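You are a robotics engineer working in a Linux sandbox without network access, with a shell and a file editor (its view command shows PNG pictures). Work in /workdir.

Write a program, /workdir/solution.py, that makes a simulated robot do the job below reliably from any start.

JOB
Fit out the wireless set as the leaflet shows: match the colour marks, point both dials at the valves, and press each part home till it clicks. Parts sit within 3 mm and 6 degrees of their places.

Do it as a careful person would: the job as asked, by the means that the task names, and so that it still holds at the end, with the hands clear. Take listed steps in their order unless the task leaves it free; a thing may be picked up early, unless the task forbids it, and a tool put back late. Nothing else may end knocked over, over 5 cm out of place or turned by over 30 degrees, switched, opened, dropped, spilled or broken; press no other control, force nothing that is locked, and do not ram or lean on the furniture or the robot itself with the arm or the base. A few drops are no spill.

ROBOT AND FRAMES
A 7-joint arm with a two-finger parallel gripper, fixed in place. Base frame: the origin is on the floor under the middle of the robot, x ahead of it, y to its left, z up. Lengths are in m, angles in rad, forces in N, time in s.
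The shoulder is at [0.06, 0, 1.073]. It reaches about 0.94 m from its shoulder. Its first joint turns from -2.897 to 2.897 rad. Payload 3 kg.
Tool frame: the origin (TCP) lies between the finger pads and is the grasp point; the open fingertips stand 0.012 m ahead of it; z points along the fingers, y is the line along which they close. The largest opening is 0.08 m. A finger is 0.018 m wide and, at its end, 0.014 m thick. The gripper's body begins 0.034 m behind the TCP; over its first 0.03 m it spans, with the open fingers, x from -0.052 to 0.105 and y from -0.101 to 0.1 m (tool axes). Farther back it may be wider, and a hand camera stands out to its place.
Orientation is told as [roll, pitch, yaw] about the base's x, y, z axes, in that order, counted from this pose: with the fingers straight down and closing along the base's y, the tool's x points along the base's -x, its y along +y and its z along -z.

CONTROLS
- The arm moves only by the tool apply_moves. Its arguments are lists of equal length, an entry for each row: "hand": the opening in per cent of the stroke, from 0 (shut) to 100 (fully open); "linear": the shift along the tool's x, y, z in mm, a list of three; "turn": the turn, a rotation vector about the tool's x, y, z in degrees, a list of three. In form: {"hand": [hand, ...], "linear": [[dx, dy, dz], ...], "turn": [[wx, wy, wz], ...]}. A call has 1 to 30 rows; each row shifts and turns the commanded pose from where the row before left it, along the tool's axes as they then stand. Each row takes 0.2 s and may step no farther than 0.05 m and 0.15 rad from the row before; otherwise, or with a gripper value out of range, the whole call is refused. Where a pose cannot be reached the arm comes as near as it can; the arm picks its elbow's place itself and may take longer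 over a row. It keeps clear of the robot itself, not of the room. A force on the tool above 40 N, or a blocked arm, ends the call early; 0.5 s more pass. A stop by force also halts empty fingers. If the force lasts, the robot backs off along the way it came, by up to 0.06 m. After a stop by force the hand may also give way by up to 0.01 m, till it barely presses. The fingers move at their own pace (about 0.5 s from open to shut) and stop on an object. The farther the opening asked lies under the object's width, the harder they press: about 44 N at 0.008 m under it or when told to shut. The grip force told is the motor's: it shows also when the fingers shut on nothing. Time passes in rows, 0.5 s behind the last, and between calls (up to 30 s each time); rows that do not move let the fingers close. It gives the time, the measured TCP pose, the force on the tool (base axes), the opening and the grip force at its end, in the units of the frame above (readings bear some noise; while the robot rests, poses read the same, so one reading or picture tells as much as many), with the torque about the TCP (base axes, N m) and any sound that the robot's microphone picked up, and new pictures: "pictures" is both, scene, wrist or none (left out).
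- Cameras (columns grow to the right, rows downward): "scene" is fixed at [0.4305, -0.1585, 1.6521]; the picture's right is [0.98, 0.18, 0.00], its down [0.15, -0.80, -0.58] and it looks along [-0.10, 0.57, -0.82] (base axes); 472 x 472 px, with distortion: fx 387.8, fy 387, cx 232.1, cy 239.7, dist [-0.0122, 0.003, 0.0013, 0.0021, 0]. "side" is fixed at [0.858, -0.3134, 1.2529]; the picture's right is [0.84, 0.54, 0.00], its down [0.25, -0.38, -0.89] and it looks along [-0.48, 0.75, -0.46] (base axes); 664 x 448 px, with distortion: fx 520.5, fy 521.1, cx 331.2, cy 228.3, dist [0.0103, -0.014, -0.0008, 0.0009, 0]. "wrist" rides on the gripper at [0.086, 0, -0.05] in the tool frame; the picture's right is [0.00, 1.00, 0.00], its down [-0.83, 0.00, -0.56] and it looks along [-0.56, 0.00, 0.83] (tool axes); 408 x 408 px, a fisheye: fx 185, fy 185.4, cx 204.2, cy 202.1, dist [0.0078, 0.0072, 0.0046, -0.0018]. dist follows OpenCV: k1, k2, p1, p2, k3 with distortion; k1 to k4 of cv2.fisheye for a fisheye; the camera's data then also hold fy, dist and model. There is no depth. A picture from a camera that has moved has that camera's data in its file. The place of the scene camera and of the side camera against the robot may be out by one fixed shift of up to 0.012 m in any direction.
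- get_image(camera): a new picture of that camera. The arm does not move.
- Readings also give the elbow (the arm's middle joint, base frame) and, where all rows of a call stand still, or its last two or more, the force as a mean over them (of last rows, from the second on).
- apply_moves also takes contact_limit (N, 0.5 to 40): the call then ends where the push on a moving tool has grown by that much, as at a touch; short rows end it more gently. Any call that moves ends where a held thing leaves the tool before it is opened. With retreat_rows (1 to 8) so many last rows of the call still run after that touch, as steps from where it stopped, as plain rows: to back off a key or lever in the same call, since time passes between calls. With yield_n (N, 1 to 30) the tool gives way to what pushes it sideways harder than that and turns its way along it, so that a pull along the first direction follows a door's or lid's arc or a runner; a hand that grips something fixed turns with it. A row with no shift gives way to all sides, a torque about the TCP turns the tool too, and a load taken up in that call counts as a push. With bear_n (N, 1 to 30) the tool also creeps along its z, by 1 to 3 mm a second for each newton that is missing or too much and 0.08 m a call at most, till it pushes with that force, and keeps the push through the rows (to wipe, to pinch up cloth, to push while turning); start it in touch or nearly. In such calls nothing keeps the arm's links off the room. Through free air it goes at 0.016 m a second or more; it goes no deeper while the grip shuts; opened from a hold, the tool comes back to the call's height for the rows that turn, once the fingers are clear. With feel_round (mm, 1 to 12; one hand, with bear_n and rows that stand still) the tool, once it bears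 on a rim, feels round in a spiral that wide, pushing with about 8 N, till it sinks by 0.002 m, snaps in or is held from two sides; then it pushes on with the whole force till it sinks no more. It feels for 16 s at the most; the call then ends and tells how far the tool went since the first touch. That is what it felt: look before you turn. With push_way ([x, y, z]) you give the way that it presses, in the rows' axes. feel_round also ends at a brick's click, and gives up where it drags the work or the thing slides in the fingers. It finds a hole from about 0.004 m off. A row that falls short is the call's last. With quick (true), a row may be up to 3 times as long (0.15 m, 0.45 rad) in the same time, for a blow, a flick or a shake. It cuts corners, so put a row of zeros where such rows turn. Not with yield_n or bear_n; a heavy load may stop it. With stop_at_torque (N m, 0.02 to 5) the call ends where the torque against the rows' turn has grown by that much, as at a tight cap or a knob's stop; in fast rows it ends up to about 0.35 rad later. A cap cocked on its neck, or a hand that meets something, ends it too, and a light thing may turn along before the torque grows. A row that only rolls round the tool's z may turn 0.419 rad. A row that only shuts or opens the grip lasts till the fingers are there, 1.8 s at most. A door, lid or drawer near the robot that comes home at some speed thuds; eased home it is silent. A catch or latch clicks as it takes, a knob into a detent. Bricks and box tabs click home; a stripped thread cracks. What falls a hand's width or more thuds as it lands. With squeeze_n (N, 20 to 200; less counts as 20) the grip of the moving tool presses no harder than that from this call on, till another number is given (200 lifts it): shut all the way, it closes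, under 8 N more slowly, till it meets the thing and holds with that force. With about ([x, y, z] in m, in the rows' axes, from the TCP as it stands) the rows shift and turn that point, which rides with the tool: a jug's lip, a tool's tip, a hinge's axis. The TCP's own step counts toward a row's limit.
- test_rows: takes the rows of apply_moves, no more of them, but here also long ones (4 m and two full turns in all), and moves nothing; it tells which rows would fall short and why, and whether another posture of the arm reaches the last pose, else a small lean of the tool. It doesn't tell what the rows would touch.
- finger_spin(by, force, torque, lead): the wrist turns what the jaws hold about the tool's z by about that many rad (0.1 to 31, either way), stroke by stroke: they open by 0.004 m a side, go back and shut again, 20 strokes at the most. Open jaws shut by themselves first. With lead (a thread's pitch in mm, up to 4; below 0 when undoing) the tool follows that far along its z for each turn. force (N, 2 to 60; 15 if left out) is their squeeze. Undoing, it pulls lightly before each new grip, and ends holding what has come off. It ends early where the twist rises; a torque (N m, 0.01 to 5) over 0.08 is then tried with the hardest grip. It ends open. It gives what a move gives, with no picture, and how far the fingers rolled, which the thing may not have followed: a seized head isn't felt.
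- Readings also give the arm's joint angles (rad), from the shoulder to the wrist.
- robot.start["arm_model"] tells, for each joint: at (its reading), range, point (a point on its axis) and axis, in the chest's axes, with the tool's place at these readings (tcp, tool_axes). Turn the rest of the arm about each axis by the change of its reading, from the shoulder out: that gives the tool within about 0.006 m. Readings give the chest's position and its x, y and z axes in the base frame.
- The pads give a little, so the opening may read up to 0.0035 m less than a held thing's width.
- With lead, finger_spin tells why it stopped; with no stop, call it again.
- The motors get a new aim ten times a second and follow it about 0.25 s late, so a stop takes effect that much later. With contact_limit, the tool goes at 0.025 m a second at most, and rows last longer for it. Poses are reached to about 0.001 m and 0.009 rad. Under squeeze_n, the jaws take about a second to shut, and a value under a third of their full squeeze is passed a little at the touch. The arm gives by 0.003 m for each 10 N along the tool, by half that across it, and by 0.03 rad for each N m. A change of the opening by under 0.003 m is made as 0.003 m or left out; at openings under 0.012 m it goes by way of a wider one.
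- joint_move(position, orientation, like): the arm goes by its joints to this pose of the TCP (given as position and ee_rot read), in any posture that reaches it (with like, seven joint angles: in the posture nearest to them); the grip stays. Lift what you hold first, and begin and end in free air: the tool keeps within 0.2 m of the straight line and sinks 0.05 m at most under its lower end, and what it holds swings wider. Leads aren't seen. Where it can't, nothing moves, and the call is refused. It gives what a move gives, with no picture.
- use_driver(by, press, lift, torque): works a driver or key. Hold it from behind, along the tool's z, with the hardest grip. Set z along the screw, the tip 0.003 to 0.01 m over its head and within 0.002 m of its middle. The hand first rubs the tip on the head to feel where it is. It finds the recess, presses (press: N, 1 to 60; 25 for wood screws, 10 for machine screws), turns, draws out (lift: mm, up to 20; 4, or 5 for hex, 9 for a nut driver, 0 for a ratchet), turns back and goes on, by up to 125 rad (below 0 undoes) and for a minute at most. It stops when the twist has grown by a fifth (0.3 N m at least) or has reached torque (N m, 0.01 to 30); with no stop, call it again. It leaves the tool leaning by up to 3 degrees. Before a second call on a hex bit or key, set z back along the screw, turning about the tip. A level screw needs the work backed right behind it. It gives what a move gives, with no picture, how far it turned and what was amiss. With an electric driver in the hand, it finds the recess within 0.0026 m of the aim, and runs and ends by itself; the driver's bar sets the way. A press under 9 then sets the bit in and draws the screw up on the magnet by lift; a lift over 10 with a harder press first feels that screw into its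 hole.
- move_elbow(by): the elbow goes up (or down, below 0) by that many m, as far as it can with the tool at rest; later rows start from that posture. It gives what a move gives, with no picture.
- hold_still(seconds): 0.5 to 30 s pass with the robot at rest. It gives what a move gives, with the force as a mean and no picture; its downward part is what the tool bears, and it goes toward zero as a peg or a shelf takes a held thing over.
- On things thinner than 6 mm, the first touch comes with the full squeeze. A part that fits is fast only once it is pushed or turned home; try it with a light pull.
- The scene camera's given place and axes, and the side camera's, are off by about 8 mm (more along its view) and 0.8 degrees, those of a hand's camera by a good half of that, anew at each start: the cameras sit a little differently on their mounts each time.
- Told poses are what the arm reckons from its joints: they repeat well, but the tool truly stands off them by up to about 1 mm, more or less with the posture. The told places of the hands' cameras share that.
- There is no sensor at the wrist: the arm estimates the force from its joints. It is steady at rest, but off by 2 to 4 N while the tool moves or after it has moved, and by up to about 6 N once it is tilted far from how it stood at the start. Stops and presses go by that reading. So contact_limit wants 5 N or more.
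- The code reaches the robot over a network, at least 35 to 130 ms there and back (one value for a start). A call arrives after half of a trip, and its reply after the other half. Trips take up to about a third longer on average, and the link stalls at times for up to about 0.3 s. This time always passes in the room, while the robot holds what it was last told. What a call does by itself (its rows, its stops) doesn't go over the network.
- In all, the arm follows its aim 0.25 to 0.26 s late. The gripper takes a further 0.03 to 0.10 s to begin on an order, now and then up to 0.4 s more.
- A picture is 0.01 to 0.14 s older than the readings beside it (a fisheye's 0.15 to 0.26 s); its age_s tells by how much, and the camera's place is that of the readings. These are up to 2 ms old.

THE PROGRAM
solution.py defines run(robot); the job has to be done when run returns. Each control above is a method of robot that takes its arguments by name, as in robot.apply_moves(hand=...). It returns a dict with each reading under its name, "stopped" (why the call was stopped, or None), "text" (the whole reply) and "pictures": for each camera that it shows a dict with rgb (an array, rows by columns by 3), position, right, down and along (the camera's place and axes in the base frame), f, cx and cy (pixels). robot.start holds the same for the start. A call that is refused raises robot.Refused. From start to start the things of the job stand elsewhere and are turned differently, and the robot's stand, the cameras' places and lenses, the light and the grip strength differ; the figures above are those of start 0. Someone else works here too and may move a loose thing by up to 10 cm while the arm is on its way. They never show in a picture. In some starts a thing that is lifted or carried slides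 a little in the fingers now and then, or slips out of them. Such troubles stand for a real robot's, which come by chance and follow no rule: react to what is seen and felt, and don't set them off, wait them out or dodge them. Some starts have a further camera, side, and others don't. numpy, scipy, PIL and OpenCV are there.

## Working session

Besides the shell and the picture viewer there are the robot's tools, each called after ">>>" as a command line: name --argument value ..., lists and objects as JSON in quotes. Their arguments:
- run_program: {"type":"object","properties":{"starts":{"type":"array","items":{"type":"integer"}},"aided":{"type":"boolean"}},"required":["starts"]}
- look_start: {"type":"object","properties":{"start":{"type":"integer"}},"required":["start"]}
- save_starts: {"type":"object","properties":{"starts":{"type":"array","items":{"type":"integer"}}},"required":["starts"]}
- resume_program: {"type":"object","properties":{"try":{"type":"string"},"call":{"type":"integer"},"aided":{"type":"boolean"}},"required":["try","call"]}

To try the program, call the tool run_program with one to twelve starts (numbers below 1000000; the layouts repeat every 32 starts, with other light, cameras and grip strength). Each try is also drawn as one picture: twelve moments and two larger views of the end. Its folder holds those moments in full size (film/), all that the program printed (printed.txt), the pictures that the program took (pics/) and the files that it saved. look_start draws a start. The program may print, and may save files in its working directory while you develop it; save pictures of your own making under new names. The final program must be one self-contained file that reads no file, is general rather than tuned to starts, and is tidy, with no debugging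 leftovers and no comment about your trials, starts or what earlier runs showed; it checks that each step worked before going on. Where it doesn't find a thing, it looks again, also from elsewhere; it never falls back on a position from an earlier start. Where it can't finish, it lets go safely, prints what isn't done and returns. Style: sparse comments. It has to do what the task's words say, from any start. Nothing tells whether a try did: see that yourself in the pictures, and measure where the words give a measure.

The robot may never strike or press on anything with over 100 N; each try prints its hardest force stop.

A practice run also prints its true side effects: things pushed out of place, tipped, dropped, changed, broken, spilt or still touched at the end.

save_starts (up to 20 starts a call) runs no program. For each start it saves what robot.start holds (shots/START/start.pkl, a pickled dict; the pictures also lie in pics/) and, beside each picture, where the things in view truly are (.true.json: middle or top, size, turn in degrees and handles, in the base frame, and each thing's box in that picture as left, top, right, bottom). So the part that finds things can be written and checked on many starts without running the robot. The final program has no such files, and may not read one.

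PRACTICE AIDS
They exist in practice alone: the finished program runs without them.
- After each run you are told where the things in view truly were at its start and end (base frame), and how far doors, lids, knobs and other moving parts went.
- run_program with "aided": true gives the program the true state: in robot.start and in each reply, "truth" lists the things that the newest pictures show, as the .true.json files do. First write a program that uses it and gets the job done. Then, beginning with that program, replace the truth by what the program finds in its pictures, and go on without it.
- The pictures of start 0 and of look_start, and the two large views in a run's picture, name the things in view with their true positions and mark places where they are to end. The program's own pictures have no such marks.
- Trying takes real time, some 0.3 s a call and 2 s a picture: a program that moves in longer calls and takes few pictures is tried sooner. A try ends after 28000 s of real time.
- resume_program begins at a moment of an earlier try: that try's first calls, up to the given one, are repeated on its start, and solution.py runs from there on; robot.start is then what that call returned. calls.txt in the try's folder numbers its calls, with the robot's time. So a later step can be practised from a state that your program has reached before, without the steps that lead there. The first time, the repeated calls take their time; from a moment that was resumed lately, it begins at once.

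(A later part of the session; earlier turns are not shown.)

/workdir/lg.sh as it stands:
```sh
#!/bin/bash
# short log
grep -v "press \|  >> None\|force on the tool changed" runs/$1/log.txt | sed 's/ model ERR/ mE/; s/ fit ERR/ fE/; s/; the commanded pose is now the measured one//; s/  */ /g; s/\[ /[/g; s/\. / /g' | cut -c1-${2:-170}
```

>>> run_program --starts '[24,10,25,2,22,26,28,19,0,1,5,6]' --aided true

```text
start 24: the program ran to its end; ended at 1102 s after 693 calls; force stops 0; side effects: none; picture: runs/021_start24/film.png
truly, at the start (base frame, m): silver valve middle [0.115, 0.584, 0.758], turned -3.0 degrees; blue valve middle [0.368, 0.585, 0.791], turned -45.0 degrees; silver valve middle [0.321, 0.632, 0.791], turned -45.0 degrees; orange valve middle [0.402, 0.806, 0.758], turned 151.0 degrees; silver valve middle [0.151, 0.524, 0.758], turned 156.0 degrees; red coil middle [0.486, 0.131, 0.748], turned -152.0 degrees; yellow coil middle [0.799, 0.14, 0.748], turned -161.0 degrees; green coil middle [0.681, 0.087, 0.748], turned 68.0 degrees; crystal detector middle [0.868, 0.313, 0.748], turned -144.0 degrees; white link plug middle [0.641, 0.281, 0.751], turned -45.0 degrees; white link plug middle [0.795, 0.363, 0.748], turned -178.0 degrees; tuning dial middle [0.256, 0.401, 0.752], turned 105.0 degrees; tuning dial middle [0.36, 0.424, 0.752], turned 164.0 degrees; small cream knob middle [0.465, 0.316, 0.75], turned 124.0 degrees; small cream knob middle [0.566, 0.165, 0.75], turned -29.0 degrees; small cream knob middle [0.529, 0.326, 0.75], turned -121.0 degrees
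truly, at the end (base frame, m): silver valve middle [0.636, 0.538, 0.824], turned -104.0 degrees; blue valve middle [0.592, 0.582, 0.824], turned -179.0 degrees; silver valve middle [0.549, 0.625, 0.824], turned -155.0 degrees; orange valve middle [0.68, 0.494, 0.824], turned -73.0 degrees; silver valve middle [0.725, 0.45, 0.824], turned -122.0 degrees; red coil middle [0.503, 0.577, 0.815], turned 135.0 degrees; yellow coil middle [0.542, 0.539, 0.817], turned 135.0 degrees; green coil middle [0.58, 0.501, 0.819], turned 134.0 degrees; crystal detector middle [0.617, 0.464, 0.803], turned -45.0 degrees; white link plug middle [0.68, 0.4, 0.8], turned -45.0 degrees; white link plug middle [0.649, 0.431, 0.8], turned -45.0 degrees; tuning dial middle [0.622, 0.356, 0.794], turned -49.0 degrees; tuning dial middle [0.455, 0.523, 0.794], turned -43.0 degrees; small cream knob middle [0.539, 0.44, 0.793], turned 23.0 degrees; small cream knob middle [0.574, 0.405, 0.793], turned 134.0 degrees; small cream knob middle [0.503, 0.475, 0.793], turned 159.0 degrees
All parts clicked home.

start 10: the program ran to its end; ended at 1049 s after 672 calls; force stops 0; side effects: none; picture: runs/021_start10/film.png
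truly, at the start (base frame, m): silver valve middle [0.202, 0.685, 0.763], turned 178.0 degrees; blue valve middle [0.368, 0.585, 0.791], turned -45.0 degrees; silver valve middle [0.409, 0.684, 0.758], turned 162.0 degrees; orange valve middle [0.394, 0.772, 0.758], turned -85.0 degrees; silver valve middle [0.293, 0.558, 0.791], turned -45.0 degrees; red coil middle [0.846, 0.341, 0.759], turned -126.0 degrees; yellow coil middle [0.616, 0.033, 0.748], turned -154.0 degrees; green coil middle [0.733, 0.238, 0.784], turned -45.0 degrees; crystal detector middle [0.841, 0.297, 0.748], turned 116.0 degrees; white link plug middle [0.587, 0.259, 0.748], turned 143.0 degrees; white link plug middle [0.579, 0.173, 0.748], turned -38.0 degrees; tuning dial middle [0.408, 0.319, 0.752], turned -22.0 degrees; tuning dial middle [0.381, 0.457, 0.752], turned -28.0 degrees; small cream knob middle [0.505, 0.263, 0.75], turned -15.0 degrees; small cream knob middle [0.333, 0.407, 0.75], turned -56.0 degrees; small cream knob middle [0.844, 0.185, 0.75], turned -75.0 degrees
truly, at the end (base frame, m): silver valve middle [0.55, 0.625, 0.824], turned 137.0 degrees; blue valve middle [0.593, 0.581, 0.824], turned 39.0 degrees; silver valve middle [0.637, 0.538, 0.824], turned -141.0 degrees; orange valve middle [0.68, 0.494, 0.824], turned -81.0 degrees; silver valve middle [0.726, 0.451, 0.824], turned 117.0 degrees; red coil middle [0.503, 0.577, 0.815], turned 135.0 degrees; yellow coil middle [0.542, 0.539, 0.817], turned 135.0 degrees; green coil middle [0.58, 0.501, 0.819], turned 135.0 degrees; crystal detector middle [0.617, 0.464, 0.803], turned -45.0 degrees; white link plug middle [0.68, 0.4, 0.8], turned -44.0 degrees; white link plug middle [0.649, 0.431, 0.8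], turned -45.0 degrees; tuning dial middle [0.455, 0.523, 0.794], turned -45.0 degrees; tuning dial middle [0.622, 0.356, 0.794], turned -45.0 degrees; small cream knob middle [0.503, 0.475, 0.793], turned -25.0 degrees; small cream knob middle [0.539, 0.44, 0.793], turned -128.0 degrees; small cream knob middle [0.574, 0.404, 0.793], turned 144.0 degrees
All parts clicked home.

start 25: the program ran to its end; ended at 259 s after 181 calls; force stops 0; side effects: none; picture: runs/021_start25/film.png
truly, at the start (base frame, m): silver valve middle [0.303, 0.536, 0.791], turned -48.0 degrees; blue valve middle [0.423, 0.51, 0.791], turned -48.0 degrees; silver valve middle [0.46, 0.564, 0.758], turned -119.0 degrees; orange valve middle [0.436, 0.704, 0.758], turned 74.0 degrees; silver valve middle [0.347, 0.487, 0.791], turned -48.0 degrees; red coil middle [0.596, 0.134, 0.748], turned 30.0 degrees; yellow coil middle [0.665, 0.08, 0.748], turned 42.0 degrees; green coil middle [0.931, 0.17, 0.748], turned 73.0 degrees; crystal detector middle [0.527, 0.196, 0.748], turned 104.0 degrees; white link plug middle [0.556, 0.299, 0.748], turned -85.0 degrees; white link plug middle [0.864, 0.333, 0.748], turned 131.0 degrees; tuning dial middle [0.409, 0.388, 0.752], turned -47.0 degrees; tuning dial middle [0.475, 0.264, 0.752], turned 163.0 degrees; small cream knob middle [0.617, 0.209, 0.75], turned -147.0 degrees; small cream knob middle [0.346, 0.263, 0.75], turned 110.0 degrees; small cream knob middle [0.728, -0.059, 0.75], turned -145.0 degrees
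truly, at the end (base frame, m): silver valve middle [0.303, 0.536, 0.791], turned -48.0 degrees; blue valve middle [0.423, 0.51, 0.791], turned -48.0 degrees; silver valve middle [0.46, 0.564, 0.758], turned -119.0 degrees; orange valve middle [0.436, 0.704, 0.758], turned 74.0 degrees; silver valve middle [0.347, 0.487, 0.791], turned -48.0 degrees; red coil middle [0.596, 0.134, 0.748], turned 30.0 degrees; yellow coil middle [0.665, 0.08, 0.748], turned 42.0 degrees; green coil middle [0.931, 0.17, 0.748], turned 73.0 degrees; crystal detector middle [0.527, 0.196, 0.748], turned 104.0 degrees; white link plug middle [0.504, 0.324, 0.748], turned -84.0 degrees; white link plug middle [0.864, 0.333, 0.748], turned 131.0 degrees; tuning dial middle [0.526, 0.453, 0.794], turned -45.0 degrees; tuning dial middle [0.693, 0.286, 0.794], turned -44.0 degrees; small cream knob middle [0.61, 0.369, 0.793], turned -107.0 degrees; small cream knob middle [0.645, 0.334, 0.793], turned -65.0 degrees; small cream knob middle [0.574, 0.404, 0.793], turned -130.0 degrees
Not done: the link at +128 mm from the set's middle.
Not done: the link at +84 mm from the set's middle.
Not done: the detector at +38 mm from the set's middle.
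Not done: the green at -14 mm from the set's middle.
Not done: the yellow at -68 mm from the set's middle.
Not done: the red at -122 mm from the set's middle.
Not done: the silver at -124 mm from the set's middle.
Not done: the blue at -62 mm from the set's middle.
Not done: the silver at +0 mm from the set's middle.
Not done: the orange at +62 mm from the set's middle.
Not done: the silver at +124 mm from the set's middle.
CRASH

start 2: the program ran to its end; ended at 1101 s after 759 calls; force stops 0; side effects: none; picture: runs/021_start2/film.png
truly, at the start (base frame, m): silver valve middle [0.553, 0.177, 0.758], turned 180.0 degrees; blue valve middle [0.831, 0.229, 0.758], turned 69.0 degrees; silver valve middle [0.744, 0.28, 0.791], turned -95.0 degrees; orange valve middle [0.749, 0.346, 0.791], turned -95.0 degrees; silver valve middle [0.656, 0.178, 0.765], turned -126.0 degrees; red coil middle [0.654, -0.164, 0.748], turned -149.0 degrees; yellow coil middle [0.832, -0.23, 0.748], turned -80.0 degrees; green coil middle [0.859, -0.32, 0.748], turned 77.0 degrees; crystal detector middle [0.488, -0.405, 0.748], turned -118.0 degrees; white link plug middle [0.786, -0.377, 0.748], turned -6.0 degrees; white link plug middle [0.598, -0.451, 0.748], turned -139.0 degrees; tuning dial middle [0.645, 0.031, 0.752], turned 73.0 degrees; tuning dial middle [0.517, -0.086, 0.752], turned 170.0 degrees; small cream knob middle [0.572, -0.018, 0.75], turned -153.0 degrees; small cream knob middle [0.51, -0.215, 0.75], turned 94.0 degrees; small cream knob middle [0.63, -0.052, 0.75], turned -173.0 degrees
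truly, at the end (base frame, m): silver valve middle [0.88, -0.02, 0.824], turned 116.0 degrees; blue valve middle [0.88, 0.041, 0.824], turned 111.0 degrees; silver valve middle [0.878, -0.145, 0.824], turned 170.0 degrees; orange valve middle [0.879, -0.082, 0.824], turned 111.0 degrees; silver valve middle [0.88, 0.104, 0.824], turned 145.0 degrees; red coil middle [0.814, 0.102, 0.815], turned -90.0 degrees; yellow coil middle [0.814, 0.048, 0.817], turned -90.0 degrees; green coil middle [0.814, -0.006, 0.819], turned -90.0 degrees; crystal detector middle [0.814, -0.058, 0.803], turned -90.0 degrees; white link plug middle [0.814, -0.104, 0.8], turned -90.0 degrees; white link plug middle [0.814, -0.148, 0.8], turned 90.0 degrees; tuning dial middle [0.742, 0.098, 0.794], turned -89.0 degrees; tuning dial middle [0.742, -0.138, 0.794], turned -90.0 degrees; small cream knob middle [0.742, -0.02, 0.793], turned -93.0 degrees; small cream knob middle [0.742, 0.03, 0.793], turned 155.0 degrees; small cream knob middle [0.742, -0.07, 0.793], turned -136.0 degrees
blue: the blue slipped out of the hand
All parts clicked home.

start 22: the program ran to its end; ended at 949 s after 647 calls; force stops 0; side effects: none; picture: runs/021_start22/film.png
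truly, at the start (base frame, m): silver valve middle [0.195, 0.698, 0.791], turned -43.0 degrees; blue valve middle [0.317, 0.684, 0.791], turned -43.0 degrees; silver valve middle [0.303, 0.817, 0.758], turned 144.0 degrees; orange valve middle [0.22, 0.774, 0.791], turned -43.0 degrees; silver valve middle [0.244, 0.654, 0.791], turned -43.0 degrees; red coil middle [0.85, 0.376, 0.748], turned 68.0 degrees; yellow coil middle [0.688, 0.433, 0.748], turned 151.0 degrees; green coil middle [0.52, 0.39, 0.748], turned -35.0 degrees; crystal detector middle [0.437, 0.434, 0.748], turned 76.0 degrees; white link plug middle [0.603, 0.186, 0.748], turned 56.0 degrees; white link plug middle [0.74, 0.375, 0.748], turned 34.0 degrees; tuning dial middle [0.345, 0.579, 0.752], turned -45.0 degrees; tuning dial middle [0.244, 0.526, 0.752], turned 142.0 degrees; small cream knob middle [0.349, 0.746, 0.75], turned -29.0 degrees; small cream knob middle [0.389, 0.47, 0.75], turned -119.0 degrees; small cream knob middle [0.414, 0.343, 0.75], turned 51.0 degrees
truly, at the end (base frame, m): silver valve middle [0.601, 0.643, 0.824], turned 0.0 degrees; blue valve middle [0.557, 0.687, 0.824], turned -77.0 degrees; silver valve middle [0.689, 0.556, 0.824], turned -125.0 degrees; orange valve middle [0.645, 0.6, 0.824], turned -91.0 degrees; silver valve middle [0.513, 0.731, 0.824], turned -165.0 degrees; red coil middle [0.468, 0.683, 0.815], turned -45.0 degrees; yellow coil middle [0.506, 0.645, 0.817], turned -45.0 degrees; green coil middle [0.545, 0.607, 0.819], turned -45.0 degrees; crystal detector middle [0.581, 0.57, 0.803], turned -45.0 degrees; white link plug middle [0.614, 0.537, 0.8], turned -45.0 degrees; white link plug middle [0.645, 0.506, 0.8], turned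 -45.0 degrees; tuning dial middle [0.587, 0.462, 0.794], turned -46.0 degrees; tuning dial middle [0.42, 0.629, 0.794], turned -45.0 degrees; small cream knob middle [0.539, 0.51, 0.793], turned -113.0 degrees; small cream knob middle [0.468, 0.581, 0.793], turned -66.0 degrees; small cream knob middle [0.504, 0.546, 0.793], turned -27.0 degrees
All parts clicked home.

start 26: the program ran to its end; ended at 827 s after 551 calls; force stops 0; side effects: none; picture: runs/021_start26/film.png
truly, at the start (base frame, m): silver valve middle [0.168, 0.58, 0.758], turned -35.0 degrees; blue valve middle [0.361, 0.716, 0.791], turned -54.0 degrees; silver valve middle [0.322, 0.77, 0.791], turned -54.0 degrees; orange valve middle [0.284, 0.823, 0.791], turned -54.0 degrees; silver valve middle [0.283, 0.701, 0.791], turned -54.0 degrees; red coil middle [0.804, 0.461, 0.748], turned -74.0 degrees; yellow coil middle [0.711, 0.121, 0.748], turned 98.0 degrees; green coil middle [0.466, 0.316, 0.748], turned 115.0 degrees; crystal detector middle [0.351, 0.472, 0.748], turned 20.0 degrees; white link plug middle [0.536, 0.166, 0.748], turned 133.0 degrees; white link plug middle [0.51, 0.246, 0.748], turned -30.0 degrees; tuning dial middle [0.341, 0.574, 0.752], turned -45.0 degrees; tuning dial middle [0.396, 0.516, 0.752], turned -40.0 degrees; small cream knob middle [0.544, 0.355, 0.75], turned 54.0 degrees; small cream knob middle [0.251, 0.595, 0.75], turned -126.0 degrees; small cream knob middle [0.731, 0.403, 0.75], turned 159.0 degrees
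truly, at the end (base frame, m): silver valve middle [0.688, 0.557, 0.824], turned -87.0 degrees; blue valve middle [0.557, 0.688, 0.824], turned -100.0 degrees; silver valve middle [0.602, 0.645, 0.824], turned -99.0 degrees; orange valve middle [0.645, 0.6, 0.824], turned -69.0 degrees; silver valve middle [0.515, 0.733, 0.824], turned -24.0 degrees; red coil middle [0.468, 0.683, 0.815], turned -45.0 degrees; yellow coil middle [0.506, 0.645, 0.817], turned -45.0 degrees; green coil middle [0.544, 0.607, 0.819], turned -45.0 degrees; crystal detector middle [0.581, 0.57, 0.803], turned -46.0 degrees; white link plug middle [0.614, 0.537, 0.8], turned -45.0 degrees; white link plug middle [0.645, 0.506, 0.8], turned -45.0 degrees; tuning dial middle [0.42, 0.629, 0.794], turned -45.0 degrees; tuning dial middle [0.587, 0.462, 0.794], turned -46.0 degrees; small cream knob middle [0.539, 0.51, 0.793], turned -47.0 degrees; small cream knob middle [0.468, 0.581, 0.793], turned -153.0 degrees; small cream knob middle [0.503, 0.546, 0.793], turned 113.0 degrees
All parts clicked home.

start 28: the program ran to its end; ended at 804 s after 487 calls; force stops 0; side effects: none; picture: runs/021_start28/film.png
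truly, at the start (base frame, m): silver valve middle [0.146, 0.552, 0.758], turned -70.0 degrees; blue valve middle [0.312, 0.835, 0.758], turned -145.0 degrees; silver valve middle [0.257, 0.776, 0.791], turned -46.0 degrees; orange valve middle [0.211, 0.823, 0.791], turned -46.0 degrees; silver valve middle [0.228, 0.702, 0.791], turned -46.0 degrees; red coil middle [0.732, 0.546, 0.748], turned -139.0 degrees; yellow coil middle [0.514, 0.18, 0.748], turned -125.0 degrees; green coil middle [0.558, 0.271, 0.748], turned 170.0 degrees; crystal detector middle [0.724, 0.276, 0.748], turned 163.0 degrees; white link plug middle [0.639, 0.195, 0.748], turned 51.0 degrees; white link plug middle [0.781, 0.349, 0.748], turned -122.0 degrees; tuning dial middle [0.3, 0.624, 0.752], turned -45.0 degrees; tuning dial middle [0.29, 0.445, 0.752], turned -52.0 degrees; small cream knob middle [0.491, 0.392, 0.75], turned -57.0 degrees; small cream knob middle [0.369, 0.51, 0.75], turned 84.0 degrees; small cream knob middle [0.456, 0.457, 0.75], turned 103.0 degrees
truly, at the end (base frame, m): silver valve middle [0.146, 0.552, 0.758], turned -70.0 degrees; blue valve middle [0.312, 0.835, 0.758], turned -145.0 degrees; silver valve middle [0.257, 0.776, 0.791], turned -46.0 degrees; orange valve middle [0.211, 0.823, 0.791], turned -46.0 degrees; silver valve middle [0.479, 0.767, 0.824], turned -9.0 degrees; red coil middle [0.433, 0.718, 0.815], turned -45.0 degrees; yellow coil middle [0.471, 0.68, 0.817], turned -45.0 degrees; green coil middle [0.509, 0.642, 0.819], turned -45.0 degrees; crystal detector middle [0.546, 0.605, 0.803], turned -46.0 degrees; white link plug middle [0.578, 0.573, 0.8], turned -45.0 degrees; white link plug middle [0.61, 0.542, 0.8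], turned -45.0 degrees; tuning dial middle [0.552, 0.498, 0.794], turned -46.0 degrees; tuning dial middle [0.385, 0.665, 0.794], turned -44.0 degrees; small cream knob middle [0.503, 0.546, 0.793], turned -112.0 degrees; small cream knob middle [0.433, 0.617, 0.793], turned -49.0 degrees; small cream knob middle [0.468, 0.581, 0.793], turned 138.0 degrees
Not done: the blue at -62 mm from the set's middle.
Not done: the silver at +0 mm from the set's middle.
Not done: the orange at +62 mm from the set's middle.
Not done: the silver at +124 mm from the set's middle.
CRASH

start 19: the program ran to its end; ended at 1684 s after 1059 calls; force stops 2, the hardest at 40 N; side effects: tsf valve0 broken; picture: runs/021_start19/film.png
truly, at the start (base frame, m): silver valve middle [0.241, 0.519, 0.758], turned 113.0 degrees; blue valve middle [0.415, 0.604, 0.765], turned -53.0 degrees; silver valve middle [0.362, 0.708, 0.791], turned -40.0 degrees; orange valve middle [0.311, 0.751, 0.791], turned -40.0 degrees; silver valve middle [0.341, 0.56, 0.763], turned -131.0 degrees; red coil middle [0.683, 0.017, 0.748], turned -25.0 degrees; yellow coil middle [0.861, 0.32, 0.748], turned -46.0 degrees; green coil middle [0.483, 0.276, 0.748], turned -130.0 degrees; crystal detector middle [0.748, 0.102, 0.748], turned 74.0 degrees; white link plug middle [0.389, 0.197, 0.748], turned -1.0 degrees; white link plug middle [0.826, 0.247, 0.748], turned -119.0 degrees; tuning dial middle [0.349, 0.468, 0.752], turned -46.0 degrees; tuning dial middle [0.411, 0.344, 0.752], turned 133.0 degrees; small cream knob middle [0.421, 0.421, 0.75], turned -10.0 degrees; small cream knob middle [0.273, 0.39, 0.75], turned -62.0 degrees; small cream knob middle [0.535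, 0.097, 0.75], turned 17.0 degrees
truly, at the end (base frame, m): silver valve middle [-2.382, 4.118, -60.034], turned -65.0 degrees; blue valve middle [0.592, 0.582, 0.824], turned -99.0 degrees; silver valve middle [0.552, 0.627, 0.825], turned -131.0 degrees; orange valve middle [0.663, 0.596, 0.758], turned 53.0 degrees; silver valve middle [0.636, 0.538, 0.824], turned -115.0 degrees; red coil middle [0.503, 0.577, 0.815], turned 135.0 degrees; yellow coil middle [0.542, 0.539, 0.817], turned 135.0 degrees; green coil middle [0.58, 0.501, 0.819], turned 135.0 degrees; crystal detector middle [0.617, 0.464, 0.803], turned -45.0 degrees; white link plug middle [0.649, 0.431, 0.8], turned -45.0 degrees; white link plug middle [0.68, 0.4, 0.8], turned -45.0 degrees; tuning dial middle [0.455, 0.523, 0.794], turned -46.0 degrees; tuning dial middle [0.622, 0.356, 0.794], turned -44.0 degrees; small cream knob middle [0.539, 0.44, 0.793], turned 101.0 degrees; small cream knob middle [0.503, 0.475, 0.793], turned -134.0 degrees; small cream knob middle [0.574, 0.404, 0.793], turned 14.0 degrees
silver: the silver slipped out of the hand
silver: the silver slipped out of the hand
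orange: lost sight of a orange
orange: no way to get at one
orange: no way to get at one
orange: no way to get at one
orange: no way to get at one
silver: lost sight of a silver
Not done: the orange at +62 mm from the set's middle.
Not done: the silver at +124 mm from the set's middle.
ABORT

start 0: the program ran to its end; ended at 1121 s after 719 calls; force stops 2, the hardest at 41 N; side effects: none; picture: runs/021_start0/film.png
truly, at the start (base frame, m): silver valve middle [0.109, 0.516, 0.758], turned -40.0 degrees; blue valve middle [0.353, 0.777, 0.758], turned -171.0 degrees; silver valve middle [0.25, 0.703, 0.791], turned -45.0 degrees; orange valve middle [0.204, 0.749, 0.791], turned -45.0 degrees; silver valve middle [0.223, 0.629, 0.791], turned -45.0 degrees; red coil middle [0.56, 0.107, 0.748], turned 120.0 degrees; yellow coil middle [0.798, 0.297, 0.748], turned -116.0 degrees; green coil middle [0.725, 0.432, 0.748], turned -87.0 degrees; crystal detector middle [0.353, 0.333, 0.748], turned -77.0 degrees; white link plug middle [0.486, 0.26, 0.748], turned 0.0 degrees; white link plug middle [0.49, 0.355, 0.748], turned -164.0 degrees; tuning dial middle [0.262, 0.463, 0.752], turned -46.0 degrees; tuning dial middle [0.36, 0.452, 0.752], turned 112.0 degrees; small cream knob middle [0.143, 0.614, 0.75], turned -9.0 degrees; small cream knob middle [0.706, 0.168, 0.75], turned -145.0 degrees; small cream knob middle [0.749, 0.345, 0.75], turned -99.0 degrees
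truly, at the end (base frame, m): silver valve middle [0.653, 0.521, 0.824], turned -90.0 degrees; blue valve middle [0.522, 0.653, 0.824], turned -99.0 degrees; silver valve middle [0.566, 0.608, 0.824], turned -102.0 degrees; orange valve middle [0.61, 0.565, 0.824], turned -73.0 degrees; silver valve middle [0.478, 0.696, 0.824], turned 122.0 degrees; red coil middle [0.433, 0.648, 0.815], turned -45.0 degrees; yellow coil middle [0.471, 0.609, 0.817], turned 135.0 degrees; green coil middle [0.509, 0.571, 0.819], turned -45.0 degrees; crystal detector middle [0.546, 0.534, 0.803], turned -46.0 degrees; white link plug middle [0.579, 0.502, 0.8], turned -44.0 degrees; white link plug middle [0.61, 0.471, 0.8], turned -45.0 degrees; tuning dial middle [0.552, 0.427, 0.794], turned -46.0 degrees; tuning dial middle [0.385, 0.594, 0.794], turned -44.0 degrees; small cream knob middle [0.468, 0.51, 0.793], turned -143.0 degrees; small cream knob middle [0.433, 0.546, 0.793], turned -44.0 degrees; small cream knob middle [0.504, 0.475, 0.793], turned 152.0 degrees
green: the held thing left the tool; the commanded pose is now the measured one
All parts clicked home.

start 1: the program ran to its end; ended at 1148 s after 710 calls; force stops 0; side effects: none; picture: runs/021_start1/film.png
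truly, at the start (base frame, m): silver valve middle [0.096, 0.728, 0.758], turned 149.0 degrees; blue valve middle [0.297, 0.656, 0.791], turned -45.0 degrees; silver valve middle [0.25, 0.703, 0.791], turned -45.0 degrees; orange valve middle [0.283, 0.812, 0.758], turned -169.0 degrees; silver valve middle [0.152, 0.508, 0.758], turned 129.0 degrees; red coil middle [0.682, 0.168, 0.748], turned 27.0 degrees; yellow coil middle [0.409, 0.316, 0.748], turned -25.0 degrees; green coil middle [0.77, 0.287, 0.748], turned -134.0 degrees; crystal detector middle [0.475, 0.194, 0.748], turned -161.0 degrees; white link plug middle [0.781, 0.476, 0.748], turned 107.0 degrees; white link plug middle [0.512, 0.284, 0.748], turned 79.0 degrees; tuning dial middle [0.253, 0.393, 0.752], turned 124.0 degrees; tuning dial middle [0.391, 0.423, 0.752], turned -33.0 degrees; small cream knob middle [0.266, 0.541, 0.75], turned 72.0 degrees; small cream knob middle [0.693, 0.396, 0.75], turned -93.0 degrees; small cream knob middle [0.567, 0.184, 0.75], turned -100.0 degrees
truly, at the end (base frame, m): silver valve middle [0.478, 0.692, 0.824], turned 100.0 degrees; blue valve middle [0.522, 0.651, 0.824], turned -58.0 degrees; silver valve middle [0.653, 0.52, 0.824], turned -150.0 degrees; orange valve middle [0.61, 0.564, 0.824], turned -164.0 degrees; silver valve middle [0.566, 0.609, 0.824], turned -140.0 degrees; red coil middle [0.433, 0.648, 0.815], turned -45.0 degrees; yellow coil middle [0.471, 0.61, 0.817], turned -45.0 degrees; green coil middle [0.509, 0.571, 0.819], turned -45.0 degrees; crystal detector middle [0.546, 0.535, 0.803], turned -45.0 degrees; white link plug middle [0.61, 0.471, 0.8], turned -45.0 degrees; white link plug middle [0.578, 0.502,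 0.8], turned -46.0 degrees; tuning dial middle [0.552, 0.427, 0.794], turned -44.0 degrees; tuning dial middle [0.385, 0.594, 0.794], turned -46.0 degrees; small cream knob middle [0.503, 0.475, 0.793], turned -22.0 degrees; small cream knob middle [0.433, 0.546, 0.793], turned -133.0 degrees; small cream knob middle [0.468, 0.511, 0.793], turned -128.0 degrees
All parts clicked home.

start 5: the program ran to its end; ended at 943 s after 615 calls; force stops 0; side effects: none; picture: runs/021_start5/film.png
truly, at the start (base frame, m): silver valve middle [0.602, 0.353, 0.791], turned -90.0 degrees; blue valve middle [0.739, 0.306, 0.758], turned 73.0 degrees; silver valve middle [0.674, 0.32, 0.791], turned -90.0 degrees; orange valve middle [0.824, 0.254, 0.758], turned -177.0 degrees; silver valve middle [0.401, 0.209, 0.758], turned 147.0 degrees; red coil middle [0.512, -0.17, 0.748], turned -170.0 degrees; yellow coil middle [0.623, -0.098, 0.748], turned 27.0 degrees; green coil middle [0.459, -0.268, 0.748], turned -86.0 degrees; crystal detector middle [0.572, -0.409, 0.748], turned -63.0 degrees; white link plug middle [0.825, -0.314, 0.748], turned 106.0 degrees; white link plug middle [0.576, 0.018, 0.748], turned -20.0 degrees; tuning dial middle [0.576, 0.168, 0.752], turned -88.0 degrees; tuning dial middle [0.557, 0.088, 0.752], turned -176.0 degrees; small cream knob middle [0.771, -0.286, 0.75], turned 122.0 degrees; small cream knob middle [0.573, -0.076, 0.75], turned -24.0 degrees; small cream knob middle [0.491, 0.081, 0.75], turned -17.0 degrees
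truly, at the end (base frame, m): silver valve middle [0.83, 0.029, 0.824], turned 98.0 degrees; blue valve middle [0.833, 0.093, 0.824], turned 111.0 degrees; silver valve middle [0.83, -0.094, 0.824], turned 97.0 degrees; orange valve middle [0.831, -0.031, 0.824], turned -163.0 degrees; silver valve middle [0.832, 0.155, 0.824], turned 92.0 degrees; red coil middle [0.764, 0.152, 0.815], turned 90.0 degrees; yellow coil middle [0.764, 0.098, 0.817], turned -90.0 degrees; green coil middle [0.764, 0.044, 0.819], turned -90.0 degrees; crystal detector middle [0.764, -0.008, 0.803], turned -90.0 degrees; white link plug middle [0.764, -0.098, 0.8], turned -90.0 degrees; white link plug middle [0.764, -0.054, 0.8], turned -90.0 degrees; tuning dial middle [0.692, -0.088, 0.794], turned -92.0 degrees; tuning dial middle [0.692, 0.148, 0.794], turned -93.0 degrees; small cream knob middle [0.692, 0.08, 0.793], turned 158.0 degrees; small cream knob middle [0.692, -0.02, 0.793], turned 16.0 degrees; small cream knob middle [0.692, 0.03, 0.793], turned 19.0 degrees
All parts clicked home.

start 6: the program ran to its end; ended at 943 s after 630 calls; force stops 0; side effects: none; picture: runs/021_start6/film.png
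truly, at the start (base frame, m): silver valve middle [0.449, 0.459, 0.758], turned -89.0 degrees; blue valve middle [0.649, 0.384, 0.791], turned -81.0 degrees; silver valve middle [0.639, 0.449, 0.791], turned -81.0 degrees; orange valve middle [0.628, 0.514, 0.791], turned -81.0 degrees; silver valve middle [0.511, 0.308, 0.758], turned 108.0 degrees; red coil middle [0.763, -0.097, 0.748], turned -96.0 degrees; yellow coil middle [0.479, -0.131, 0.748], turned 83.0 degrees; green coil middle [0.762, -0.204, 0.748], turned 20.0 degrees; crystal detector middle [0.538, 0.083, 0.748], turned -177.0 degrees; white link plug middle [0.488, 0.052, 0.748], turned 27.0 degrees; white link plug middle [0.372, -0.234, 0.748], turned 10.0 degrees; tuning dial middle [0.401, 0.166, 0.752], turned -23.0 degrees; tuning dial middle [0.508, 0.218, 0.752], turned -112.0 degrees; small cream knob middle [0.706, -0.117, 0.75], turned -44.0 degrees; small cream knob middle [0.45, 0.376, 0.75], turned -74.0 degrees; small cream knob middle [0.517, 0.148, 0.75], turned -159.0 degrees
truly, at the end (base frame, m): silver valve middle [0.78, 0.13, 0.824], turned -172.0 degrees; blue valve middle [0.78, 0.192, 0.824], turned 95.0 degrees; silver valve middle [0.781, 0.004, 0.824], turned 170.0 degrees; orange valve middle [0.78, 0.067, 0.824], turned 124.0 degrees; silver valve middle [0.78, 0.254, 0.824], turned 128.0 degrees; red coil middle [0.714, 0.252, 0.815], turned 90.0 degrees; yellow coil middle [0.714, 0.198, 0.817], turned 90.0 degrees; green coil middle [0.714, 0.144, 0.819], turned 90.0 degrees; crystal detector middle [0.714, 0.092, 0.803], turned -90.0 degrees; white link plug middle [0.714, 0.002, 0.8], turned -90.0 degrees; white link plug middle [0.714, 0.046, 0.8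], turned -90.0 degrees; tuning dial middle [0.642, 0.012, 0.794], turned -90.0 degrees; tuning dial middle [0.642, 0.248, 0.794], turned -91.0 degrees; small cream knob middle [0.642, 0.08, 0.793], turned -65.0 degrees; small cream knob middle [0.642, 0.18, 0.793], turned -163.0 degrees; small cream knob middle [0.642, 0.13, 0.793], turned 109.0 degrees
All parts clicked home.
```

```bash
cd /workdir; for s in 25 28; do tail -32 runs/021_start$s/log.txt | cut -c1-200; done; for s in 24 10 25 2 22 26 28 19 0 1 5 6; do grep DONE runs/021_start$s/log.txt; done
```

```text
 149  716 align dial 0.74 d [-0.2  0.2 -0.1] [-0.1 -0.  -0. ] set 0.72 [-0.2  0.2  0.1] model ERR [ 0.1 -0.3 -0.5] tilt 0/0 fit ERR [-0.1 -0.1 -0.5] tilt 0/0
 151  724 try 3.48 [ 1.9 -1.5  0.6]
 152  728 press 3.68 [-0.1 -1.4  3.6] [0.  0.4 2.2]
 153  731 press 3.58 [-4.7 -5.1 13.5] [0.1 0.6 7.1]
 154  735 press 3.38 [-3.1 -3.2 20.7] [ 1.2  1.8 11.9]
 155  738   >> None ['heard: snap'] [-5.  -4.2 24.1] w 30.8
 155  738 press 2.48 [-5.  -4.2 24.1] [ 1.5  2.6 13.8]
 158  748 PLAN stage link [   8. -151.    8.] -> [ 267. -348.] c7.9 (az107 ln0 cam+0) (az173 ln0 cam+0)
 166  772 inspect link 0.79 0.93 moved [-0.3 -0.7 -0.1] 1.42 ERR [ 0.  -0.2 -0.5] tilt 90/90
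 166  775 PLAN stage link [   8. -152.    8.] -> [ 267. -348.] c7.4 (az107 ln0 cam+0) (az128 ln0 cam+0)
 170  790 recheck link 0.03 0.03 moved [ 0. -0.  0.] 0.01 ERR [ 52.  -25.2  -0.5] tilt 90/90
 181  816 review kno 0.98 [-0.2 -0.3  0.4] kno 0.98 [-0.3 -0.2  0.4] kno 0.92 [-0.6  0.1  0.3] dia 0.80 [ 0.1 -0.2 -0.1] ptr 0 dia 0.85 [-0.5  0.4  0.4] ptr 6
 181  816 DONE 5 troubles 0
Traceback (most recent call last):
  File "solution.py", line 2176, in run
    try: _run(robot)
         ~~~~^^^^^^^
  File "solution.py", line 2093, in run
    job.work()
    ~~~~~~~~^^
  File "solution.py", line 2069, in work
    self.fill(kind, seat)
    ~~~~~~~~~^^^^^^^^^^^^
  File "solution.py", line 2057, in fill
    self.advance(kind, seat)
    ~~~~~~~~~~~~^^^^^^^^^^^^
  File "solution.py", line 2023, in advance
    move = self.approach(part, move)
  File "solution.py", line 1862, in approach
    self.bench.failures += [move.start] * part.inspected
                           ~~~~~~~~~~~~~^~~~~~~~~~~~~~~~
TypeError: can't multiply sequence by non-int of type 'numpy.bool'
 454 1893 align silver 0.7 d [-0.3 -0.3 -0.5] [ 0.3 -0.   0.1] set 0.71 [-0.4 -0.1  0.2] model ERR [0.2 0.6 0.1] tilt 0/1 fit ERR [-0.1  0.3  0.4] tilt 0/1
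 456 1902 try 9.06 [ 0.9 -3.7  4.7]
 457 1905 press 9.16 [ 1.7 -2.9  7.3] [-0.   1.   4.7]
 458 1908 press 8.66 [-0.4 -2.4 12. ] [-0.2  1.5  9.2]
 459 1912 press 7.46 [-0.8 -1.9 16.8] [ 0.2  2.8 13. ]
 460 1916   >> None ['heard: snap'] [ 0.2 -0.3 15.6] w 38.2
 460 1916 press 3.56 [ 0.2 -0.3 15.6] [ 0.1  2.7 13.7]
 463 1954 PLAN park silver [-287.  -80.   67.] -> [   4. -240.] c19.4 (az-19 ln40 cam+40) (az120 ln40 cam+40)
 471 2001 inspect silver 0.58 0.67 moved [0.2 0.3 1.9] 0.07 ERR [ 0.  -0.1  3.9] tilt 0/0
 471 2028 PLAN park silver [-287.  -79.   69.] -> [   4. -240.] c16.3 (az-18 ln40 cam+40) (az-30 ln40 cam+40)
 476 2073 recheck silver 0.44 0.44 moved [ 0.   0.2 -0. ] 0.01 ERR [0.1 0.2 3.9] tilt 0/0
 487 2110 review kno 0.85 [-0.1 -0.4  0.5] kno 0.91 [ 0.  -0.2  0.4] kno 0.90 [-0.3 -0.1  0.5] dia 0.81 [-0.1 -0.4  0.6] ptr 0 dia 0.72 [-0.2 -0.4  0.2] ptr 3 det 0.73 [-0.1  1.2 -0.7] lin 0.94 [ 0.  
 487 2110 DONE 12 troubles 0
Traceback (most recent call last):
  File "solution.py", line 2176, in run
    try: _run(robot)
         ~~~~^^^^^^^
  File "solution.py", line 2093, in run
    job.work()
    ~~~~~~~~^^
  File "solution.py", line 2069, in work
    self.fill(kind, seat)
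    ~~~~~~~~~^^^^^^^^^^^^
  File "solution.py", line 2057, in fill
    self.advance(kind, seat)
    ~~~~~~~~~~~~^^^^^^^^^^^^
  File "solution.py", line 2023, in advance
    move = self.approach(part, move)
  File "solution.py", line 1862, in approach
    self.bench.failures += [move.start] * part.inspected
                           ~~~~~~~~~~~~~^~~~~~~~~~~~~~~~
TypeError: can't multiply sequence by non-int of type 'numpy.bool'
 693 2648 DONE 16 troubles 0
 672 2539 DONE 16 troubles 0
 181  816 DONE 5 troubles 0
 759 2662 DONE 16 troubles 1
 647 2565 DONE 16 troubles 0
 551 2238 DONE 16 troubles 0
 487 2110 DONE 12 troubles 0
1059 3618 DONE 14 troubles 7
 719 2865 DONE 16 troubles 1
 710 2735 DONE 16 troubles 0
 615 2486 DONE 16 troubles 0
 630 2412 DONE 16 troubles 0
```

```bash
cd /workdir; ./lg.sh 021_start19 200 | awk '$1>560' | grep -v recheck | head -150
```

```text
 563 2151 gripped 37.7 40.0 [0.2 0.2 -0.3] [-1.1 0.5 -2.2]
 565 2155 >> stopped in row 4: the held thing left the tool [] [2.8 0.9 -1.1] w 0.0
 565 2155 TROUBLE the silver slipped out of the hand
 598 2214 relocate 0.83 [-0.1 -0.3 0 ] [-0 -0 -0.]
 619 2328 survey 17 ora(-381,-9)64 sil(-223,-136)75 sil(-126,162)47
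 619 2335 PLAN stage silver [-223 -136 20.] -> [101 -207.] c5.1 (az24 ln0 cam+0) (az45 ln20 cam+20)
 620 2369 travel 3 12
 628 2388 gripped 38.2 39.48 [0.4 0.2 -0.5] [1.8 -0.8 0.4]
 633 2410 put [-0.2 0 0.1] [-0.2 0.3 2 ]
 635 2415 PLAN fit silver [101 -207 19.] -> [-0 71.] c1.1 (az-135 ln54 cam+54) (az-60 ln30 cam-30)
 644 2439 gripped 38.0 40.0 [-0.1 -0.3 0.1] [3.2 -0.1 -0.6]
 645 2441 >> stopped in row 2: the held thing left the tool [] [3.3 -0.7 0.2] w 0.0
 645 2441 TROUBLE the silver slipped out of the hand
 680 2497 relocate 0.81 [0.3 -0 0 ] [0 -0 0.]
 701 2593 survey 17 ora(-381,-9)63 sil(99,-208)80 sil(-125,165)41
 701 2593 PLAN fit silver [99 -208 19.] -> [-0 71.] c1.4 (az-136 ln54 cam+54) (az-60 ln30 cam-30)
 702 2610 travel 4 12
 711 2626 gripped 38.0 40.0 [-0.5 0.9 0.5] [1.8 -0.4 0.3]
 716 2646 align silver 0.83 d [-0.3 -0.9 -0.3] [0.6 -0.1 -0.4] set 0.75 [-0.7 1 0.2] mE [-0.6 -0.5 0.7] tilt 0/2 fE [-0.3 -0.5 1.1] tilt 1/2
 718 2654 try 8.54 [1.8 -1.3 5.2]
 724 2670 PLAN fit orange [-381 -9 68.] -> [62 71.] c0.0 (az-20 ln45 cam+45) (az-45 ln45 cam+45)
 732 2689 gripped 38.2 40.0 [0.2 -0.1 -0.4] [3.5 0.9 0.8]
 737 2706 align orange 0.87 d [0.1 0.1 0.2] [-0 -0 -0.] set 0.73 [0.1 0.6 -0 ] mE [-0.3 0 2.8] tilt 0/0 fE [-0.2 0.2 2.7] tilt 0/0
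 739 2715 try 9.88 [-2.3 -1.5 7.8]
 740 2763 felt [-6.5 4.9 5.9] [-7.9 -0.6 8.9]
 763 2822 >> stopped in row 2: the force on the tool passed its limit at 40 N (the readings are from after the stop) [] [1.5 1.5 0 ] w 0.0
 764 2824 pressed False [4.8 7.9 -2 ]
 774 2851 inspect orange 0.0 0.47 moved [-1.1 1.8 -0 ] 0.29 ERR [16.2 -100.8 65.8] tilt 0/84
 774 2851 TROUBLE lost sight of a orange
 807 2907 relocate 0.79 [-0.1 -0.3 0 ] [-0 -0 -0.]
 828 2985 survey 17 sil(-130,168)39
 828 2986 PLAN none orange 62.0
 828 2986 TROUBLE no way to get at one
 828 2986 travel 4 12
 860 3043 relocate 0.81 [0.1 -0.2 0 ] [0 -0 0.1]
 881 3119 survey 17 sil(-125,163)47
 881 3119 PLAN none orange 62.0
 881 3119 TROUBLE no way to get at one
 881 3120 travel 3 12
 913 3180 relocate 0.84 [-0.2 -0.4 0 ] [0 -0 0.]
 934 3252 survey 17 sil(-126,159)43
 934 3253 PLAN none orange 62.0
 934 3253 TROUBLE no way to get at one
 934 3253 travel 3 12
 966 3308 relocate 0.77 [0 -0.2 0 ] [0 -0 0.]
 987 3386 survey 17 sil(-125,162)44
 987 3386 PLAN none orange 62.0
 987 3386 TROUBLE no way to get at one
 987 3386 travel 3 12
1019 3450 relocate 0.81 [-0 -0.1 0 ] [-0 -0 0.]
1040 3541 survey 17 sil(-127,159)41
1040 3543 travel 3 12
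1049 3587 inspect silver 0.48 0.29 moved [-62.6 -68.8 66 ] 121.68 ERR [-11.3 1.1 -8.3] tilt 51/5
1049 3587 TROUBLE lost sight of a silver
1059 3618 review kno 0.95 [-0.3 -0.2 0.2] kno 0.98 [-0.5 -0 0.2] kno 0.95 [-0.6 0.2 0.1] dia 0.80 [-0.3 0.2 -0.6] ptr -3 dia 0.82 [-0.7 0.5 0.7] ptr 9 det 0.80 [0.7 0.8 -0.6] lin 0.94 [0 0.5 -0.5] lin
1059 3618 DONE 14 troubles 7
1059 3618 ABORT
```

```bash
cd /workdir; awk '$1>478 && $1<600' runs/021_start19/log.txt | sed 's/  */ /g' | cut -c1-200; echo; awk '$1>736 && $1<766' runs/021_start19/log.txt | sed 's/  */ /g' | cut -c1-200; ls runs/021_start19/pics | awk -F_ '$1>540 && $1<780' | grep png | tr '\n' ' '
```

```text
 481 1865 recheck silver 0.66 0.66 moved [-0.4 -1.2 -0. ] 0.2 ERR [ 1.3 -1.7 5.2] tilt 0/0
 484 1872 gripped 37.7 40.0 [-0.1 0. -0.2] [ 1.7 -0.7 1.2]
 489 1891 align silver 0.83 d [0.7 0.9 1.3] [-0.7 -0.1 0.1] set 0.77 [-0.3 0.5 0.1] model ERR [-1.8 -1.6 5.1] tilt 0/0 fit ERR [-2.6 -1.6 3.8] tilt 0/0
 491 1902 try 9.1 [-2.5 1.3 6.6]
 492 1905 press 12.0 [-0.8 -1.2 13. ] [0.8 0.4 7.5]
 493 1910 press 10.9 [ 3. -1.3 17.5] [ 1.6 0.8 11.4]
 494 1913 >> None ['heard: snap'] [-2.2 -2.2 19.6] w 37.7
 494 1913 press 7.7 [-2.2 -2.2 19.6] [ 1.4 1.4 12.5]
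 497 1930 PLAN park silver [-225. -137. 20.] -> [ 105. -207.] c13.6 (az24 ln0 cam+0) (az45 ln19 cam+19)
 505 1960 inspect silver 0.77 0.81 moved [ 1.1 -1.3 -0.1] 0.81 ERR [-0.5 -0.5 -0.2] tilt 103/103
 505 1964 PLAN stage blue [-191. -32. 22.] -> [ -14. -204.] c7.0 (az24 ln0 cam+0) (az30 ln22 cam-22)
 510 1981 recheck blue 0.85 0.85 moved [-0. 0.7 -0. ] 1.66 ERR [1.4 0.3 0. ] tilt 106/106
 513 1989 gripped 34.3 38.25 [-0.1 0.2 -0.3] [ 1.1 -1.2 1. ]
 518 2013 put [ 0.5 -0. 1.8] [1.8 0. 2.7]
 520 2016 PLAN fit blue [ -14. -204. 19.] -> [-62. 71.] c0.8 (az-150 ln54 cam+54) (az-45 ln30 cam-30)
 525 2029 recheck blue 0.33 0.33 moved [ 0.7 -0. 0. ] 0.18 ERR [ 0.9 6.9 -0.3] tilt 84/84
 533 2050 inspect blue 0.75 0.77 moved [-1.1 -8.4 0.3] 2.37 ERR [-0.8 -0.9 0. ] tilt 84/84
 533 2050 PLAN fit blue [ -9. -211. 20.] -> [-62. 71.] c0.8 (az-148 ln54 cam+54) (az-45 ln30 cam-30)
 537 2062 recheck blue 0.76 0.76 moved [0.5 0.3 0. ] 0.07 ERR [-0.3 -0.6 0. ] tilt 84/84
 540 2070 gripped 38.0 40.0 [-0.1 -0.1 0.2] [ 0.9 1.3 -0.3]
 545 2095 align blue 0.69 d [-0.4 0.4 -0.3] [-0.1 -0.1 -0. ] set 0.64 [-0.9 1. 0.1] model ERR [-0.8 0.6 0.8] tilt 0/1 fit ERR [-1.1 0.7 1.3] tilt 0/1
 547 2108 try 8.31 [-1.5 0.3 4.1]
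 548 2112 press 9.31 [-2.4 -0.5 7.7] [0.1 0.5 4.8]
 549 2116 press 8.41 [-4.4 -3.3 14.2] [0.5 0.8 8.9]
 550 2120 >> None ['heard: snap'] [-0.2 0.9 14.3] w 38.2
 550 2120 press 3.91 [-0.2 0.9 14.3] [1.8 1.3 9.4]
 553 2130 PLAN fit silver [-270. -236. 20.] -> [-0. 71.] c1.1 (az-104 ln54 cam+54) (az-60 ln30 cam-30)
 558 2142 recheck silver 0.84 0.84 moved [ 0.3 -0.4 -0. ] 0.36 ERR [ 0.1 -1.4 -0.2] tilt 84/84
 563 2151 gripped 37.7 40.0 [ 0.2 0.2 -0.3] [-1.1 0.5 -2.2]
 565 2155 >> stopped in row 4: the held thing left the tool; the commanded pose is now the measured one [] [ 2.8 0.9 -1.1] w 0.0
 565 2155 TROUBLE the silver slipped out of the hand
 567 2162 >> None ['heard: crash'] [-0.1 -1.7 -2.6] w 80.1
 598 2214 relocate 0.83 [-0.1 -0.3 0. ] [-0. -0. -0.]

 737 2706 align orange 0.87 d [0.1 0.1 0.2] [-0. -0. -0.] set 0.73 [ 0.1 0.6 -0. ] model ERR [-0.3 0. 2.8] tilt 0/0 fit ERR [-0.2 0.2 2.7] tilt 0/0
 739 2715 try 9.88 [-2.3 -1.5 7.8]
 740 2763 felt [-6.5 4.9 5.9] [-7.9 -0.6 8.9]
 741 2766 press 9.18 [-5.7 0.9 15.6] [1.5 0.2 4.8]
 742 2768 press 8.78 [-4.4 0.2 22.6] [2.7 0.5 9.4]
 743 2770 press 8.68 [-2. 0.7 24.4] [ 3.4 0.6 11.3]
 744 2773 press 8.58 [-2. 0.4 26.4] [ 3.9 0.4 12.7]
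 759 2808 press 3.98 [ 2. 1.7 12. ] [1.8 1.7 8.9]
 760 2811 press 3.38 [-1. 1.2 16.4] [ 1.9 2.6 13.3]
 761 2815 press 2.98 [-0.4 1.2 23.1] [ 2.7 4.4 17.9]
 762 2818 press 2.18 [-0.8 2.8 27.4] [ 2.9 5.4 22.1]
 763 2822 >> stopped in row 2: the force on the tool passed its limit at 40 N (the readings are from after the stop); the commanded pose is now the measured one [] [1.5 1.5 0. ] w 0.0
 763 2822 press -1.12 [1.5 1.5 0. ] [0. 0. 0.]
 764 2824 pressed False [ 4.8 7.9 -2. ]
549_wrist.png 552_wrist.png 557_wrist.png 573_wrist.png 578_wrist.png 581_wrist.png 585_wrist.png 594_wrist.png 607_wrist.png 620_wrist.png 623_wrist.png 626_wrist.png 630_wrist.png 633_wrist.png 636_wrist.png 639_wrist.png 642_wrist.png 645_wrist.png 648_wrist.png 651_wrist.png 654_wrist.png 657_wrist.png 661_wrist.png 664_wrist.png 667_wrist.png 670_wrist.png 674_wrist.png 692_wrist.png 705_wrist.png 708_wrist.png 711_wrist.png 714_wrist.png 717_wrist.png 721_wrist.png 724_wrist.png 727_wrist.png 730_wrist.png 733_wrist.png 736_wrist.png 739_wrist.png 742_wrist.png 745_wrist.png 748_wrist.png 751_wrist.png 755_wrist.png 760_wrist.png 770_wrist.png 
```

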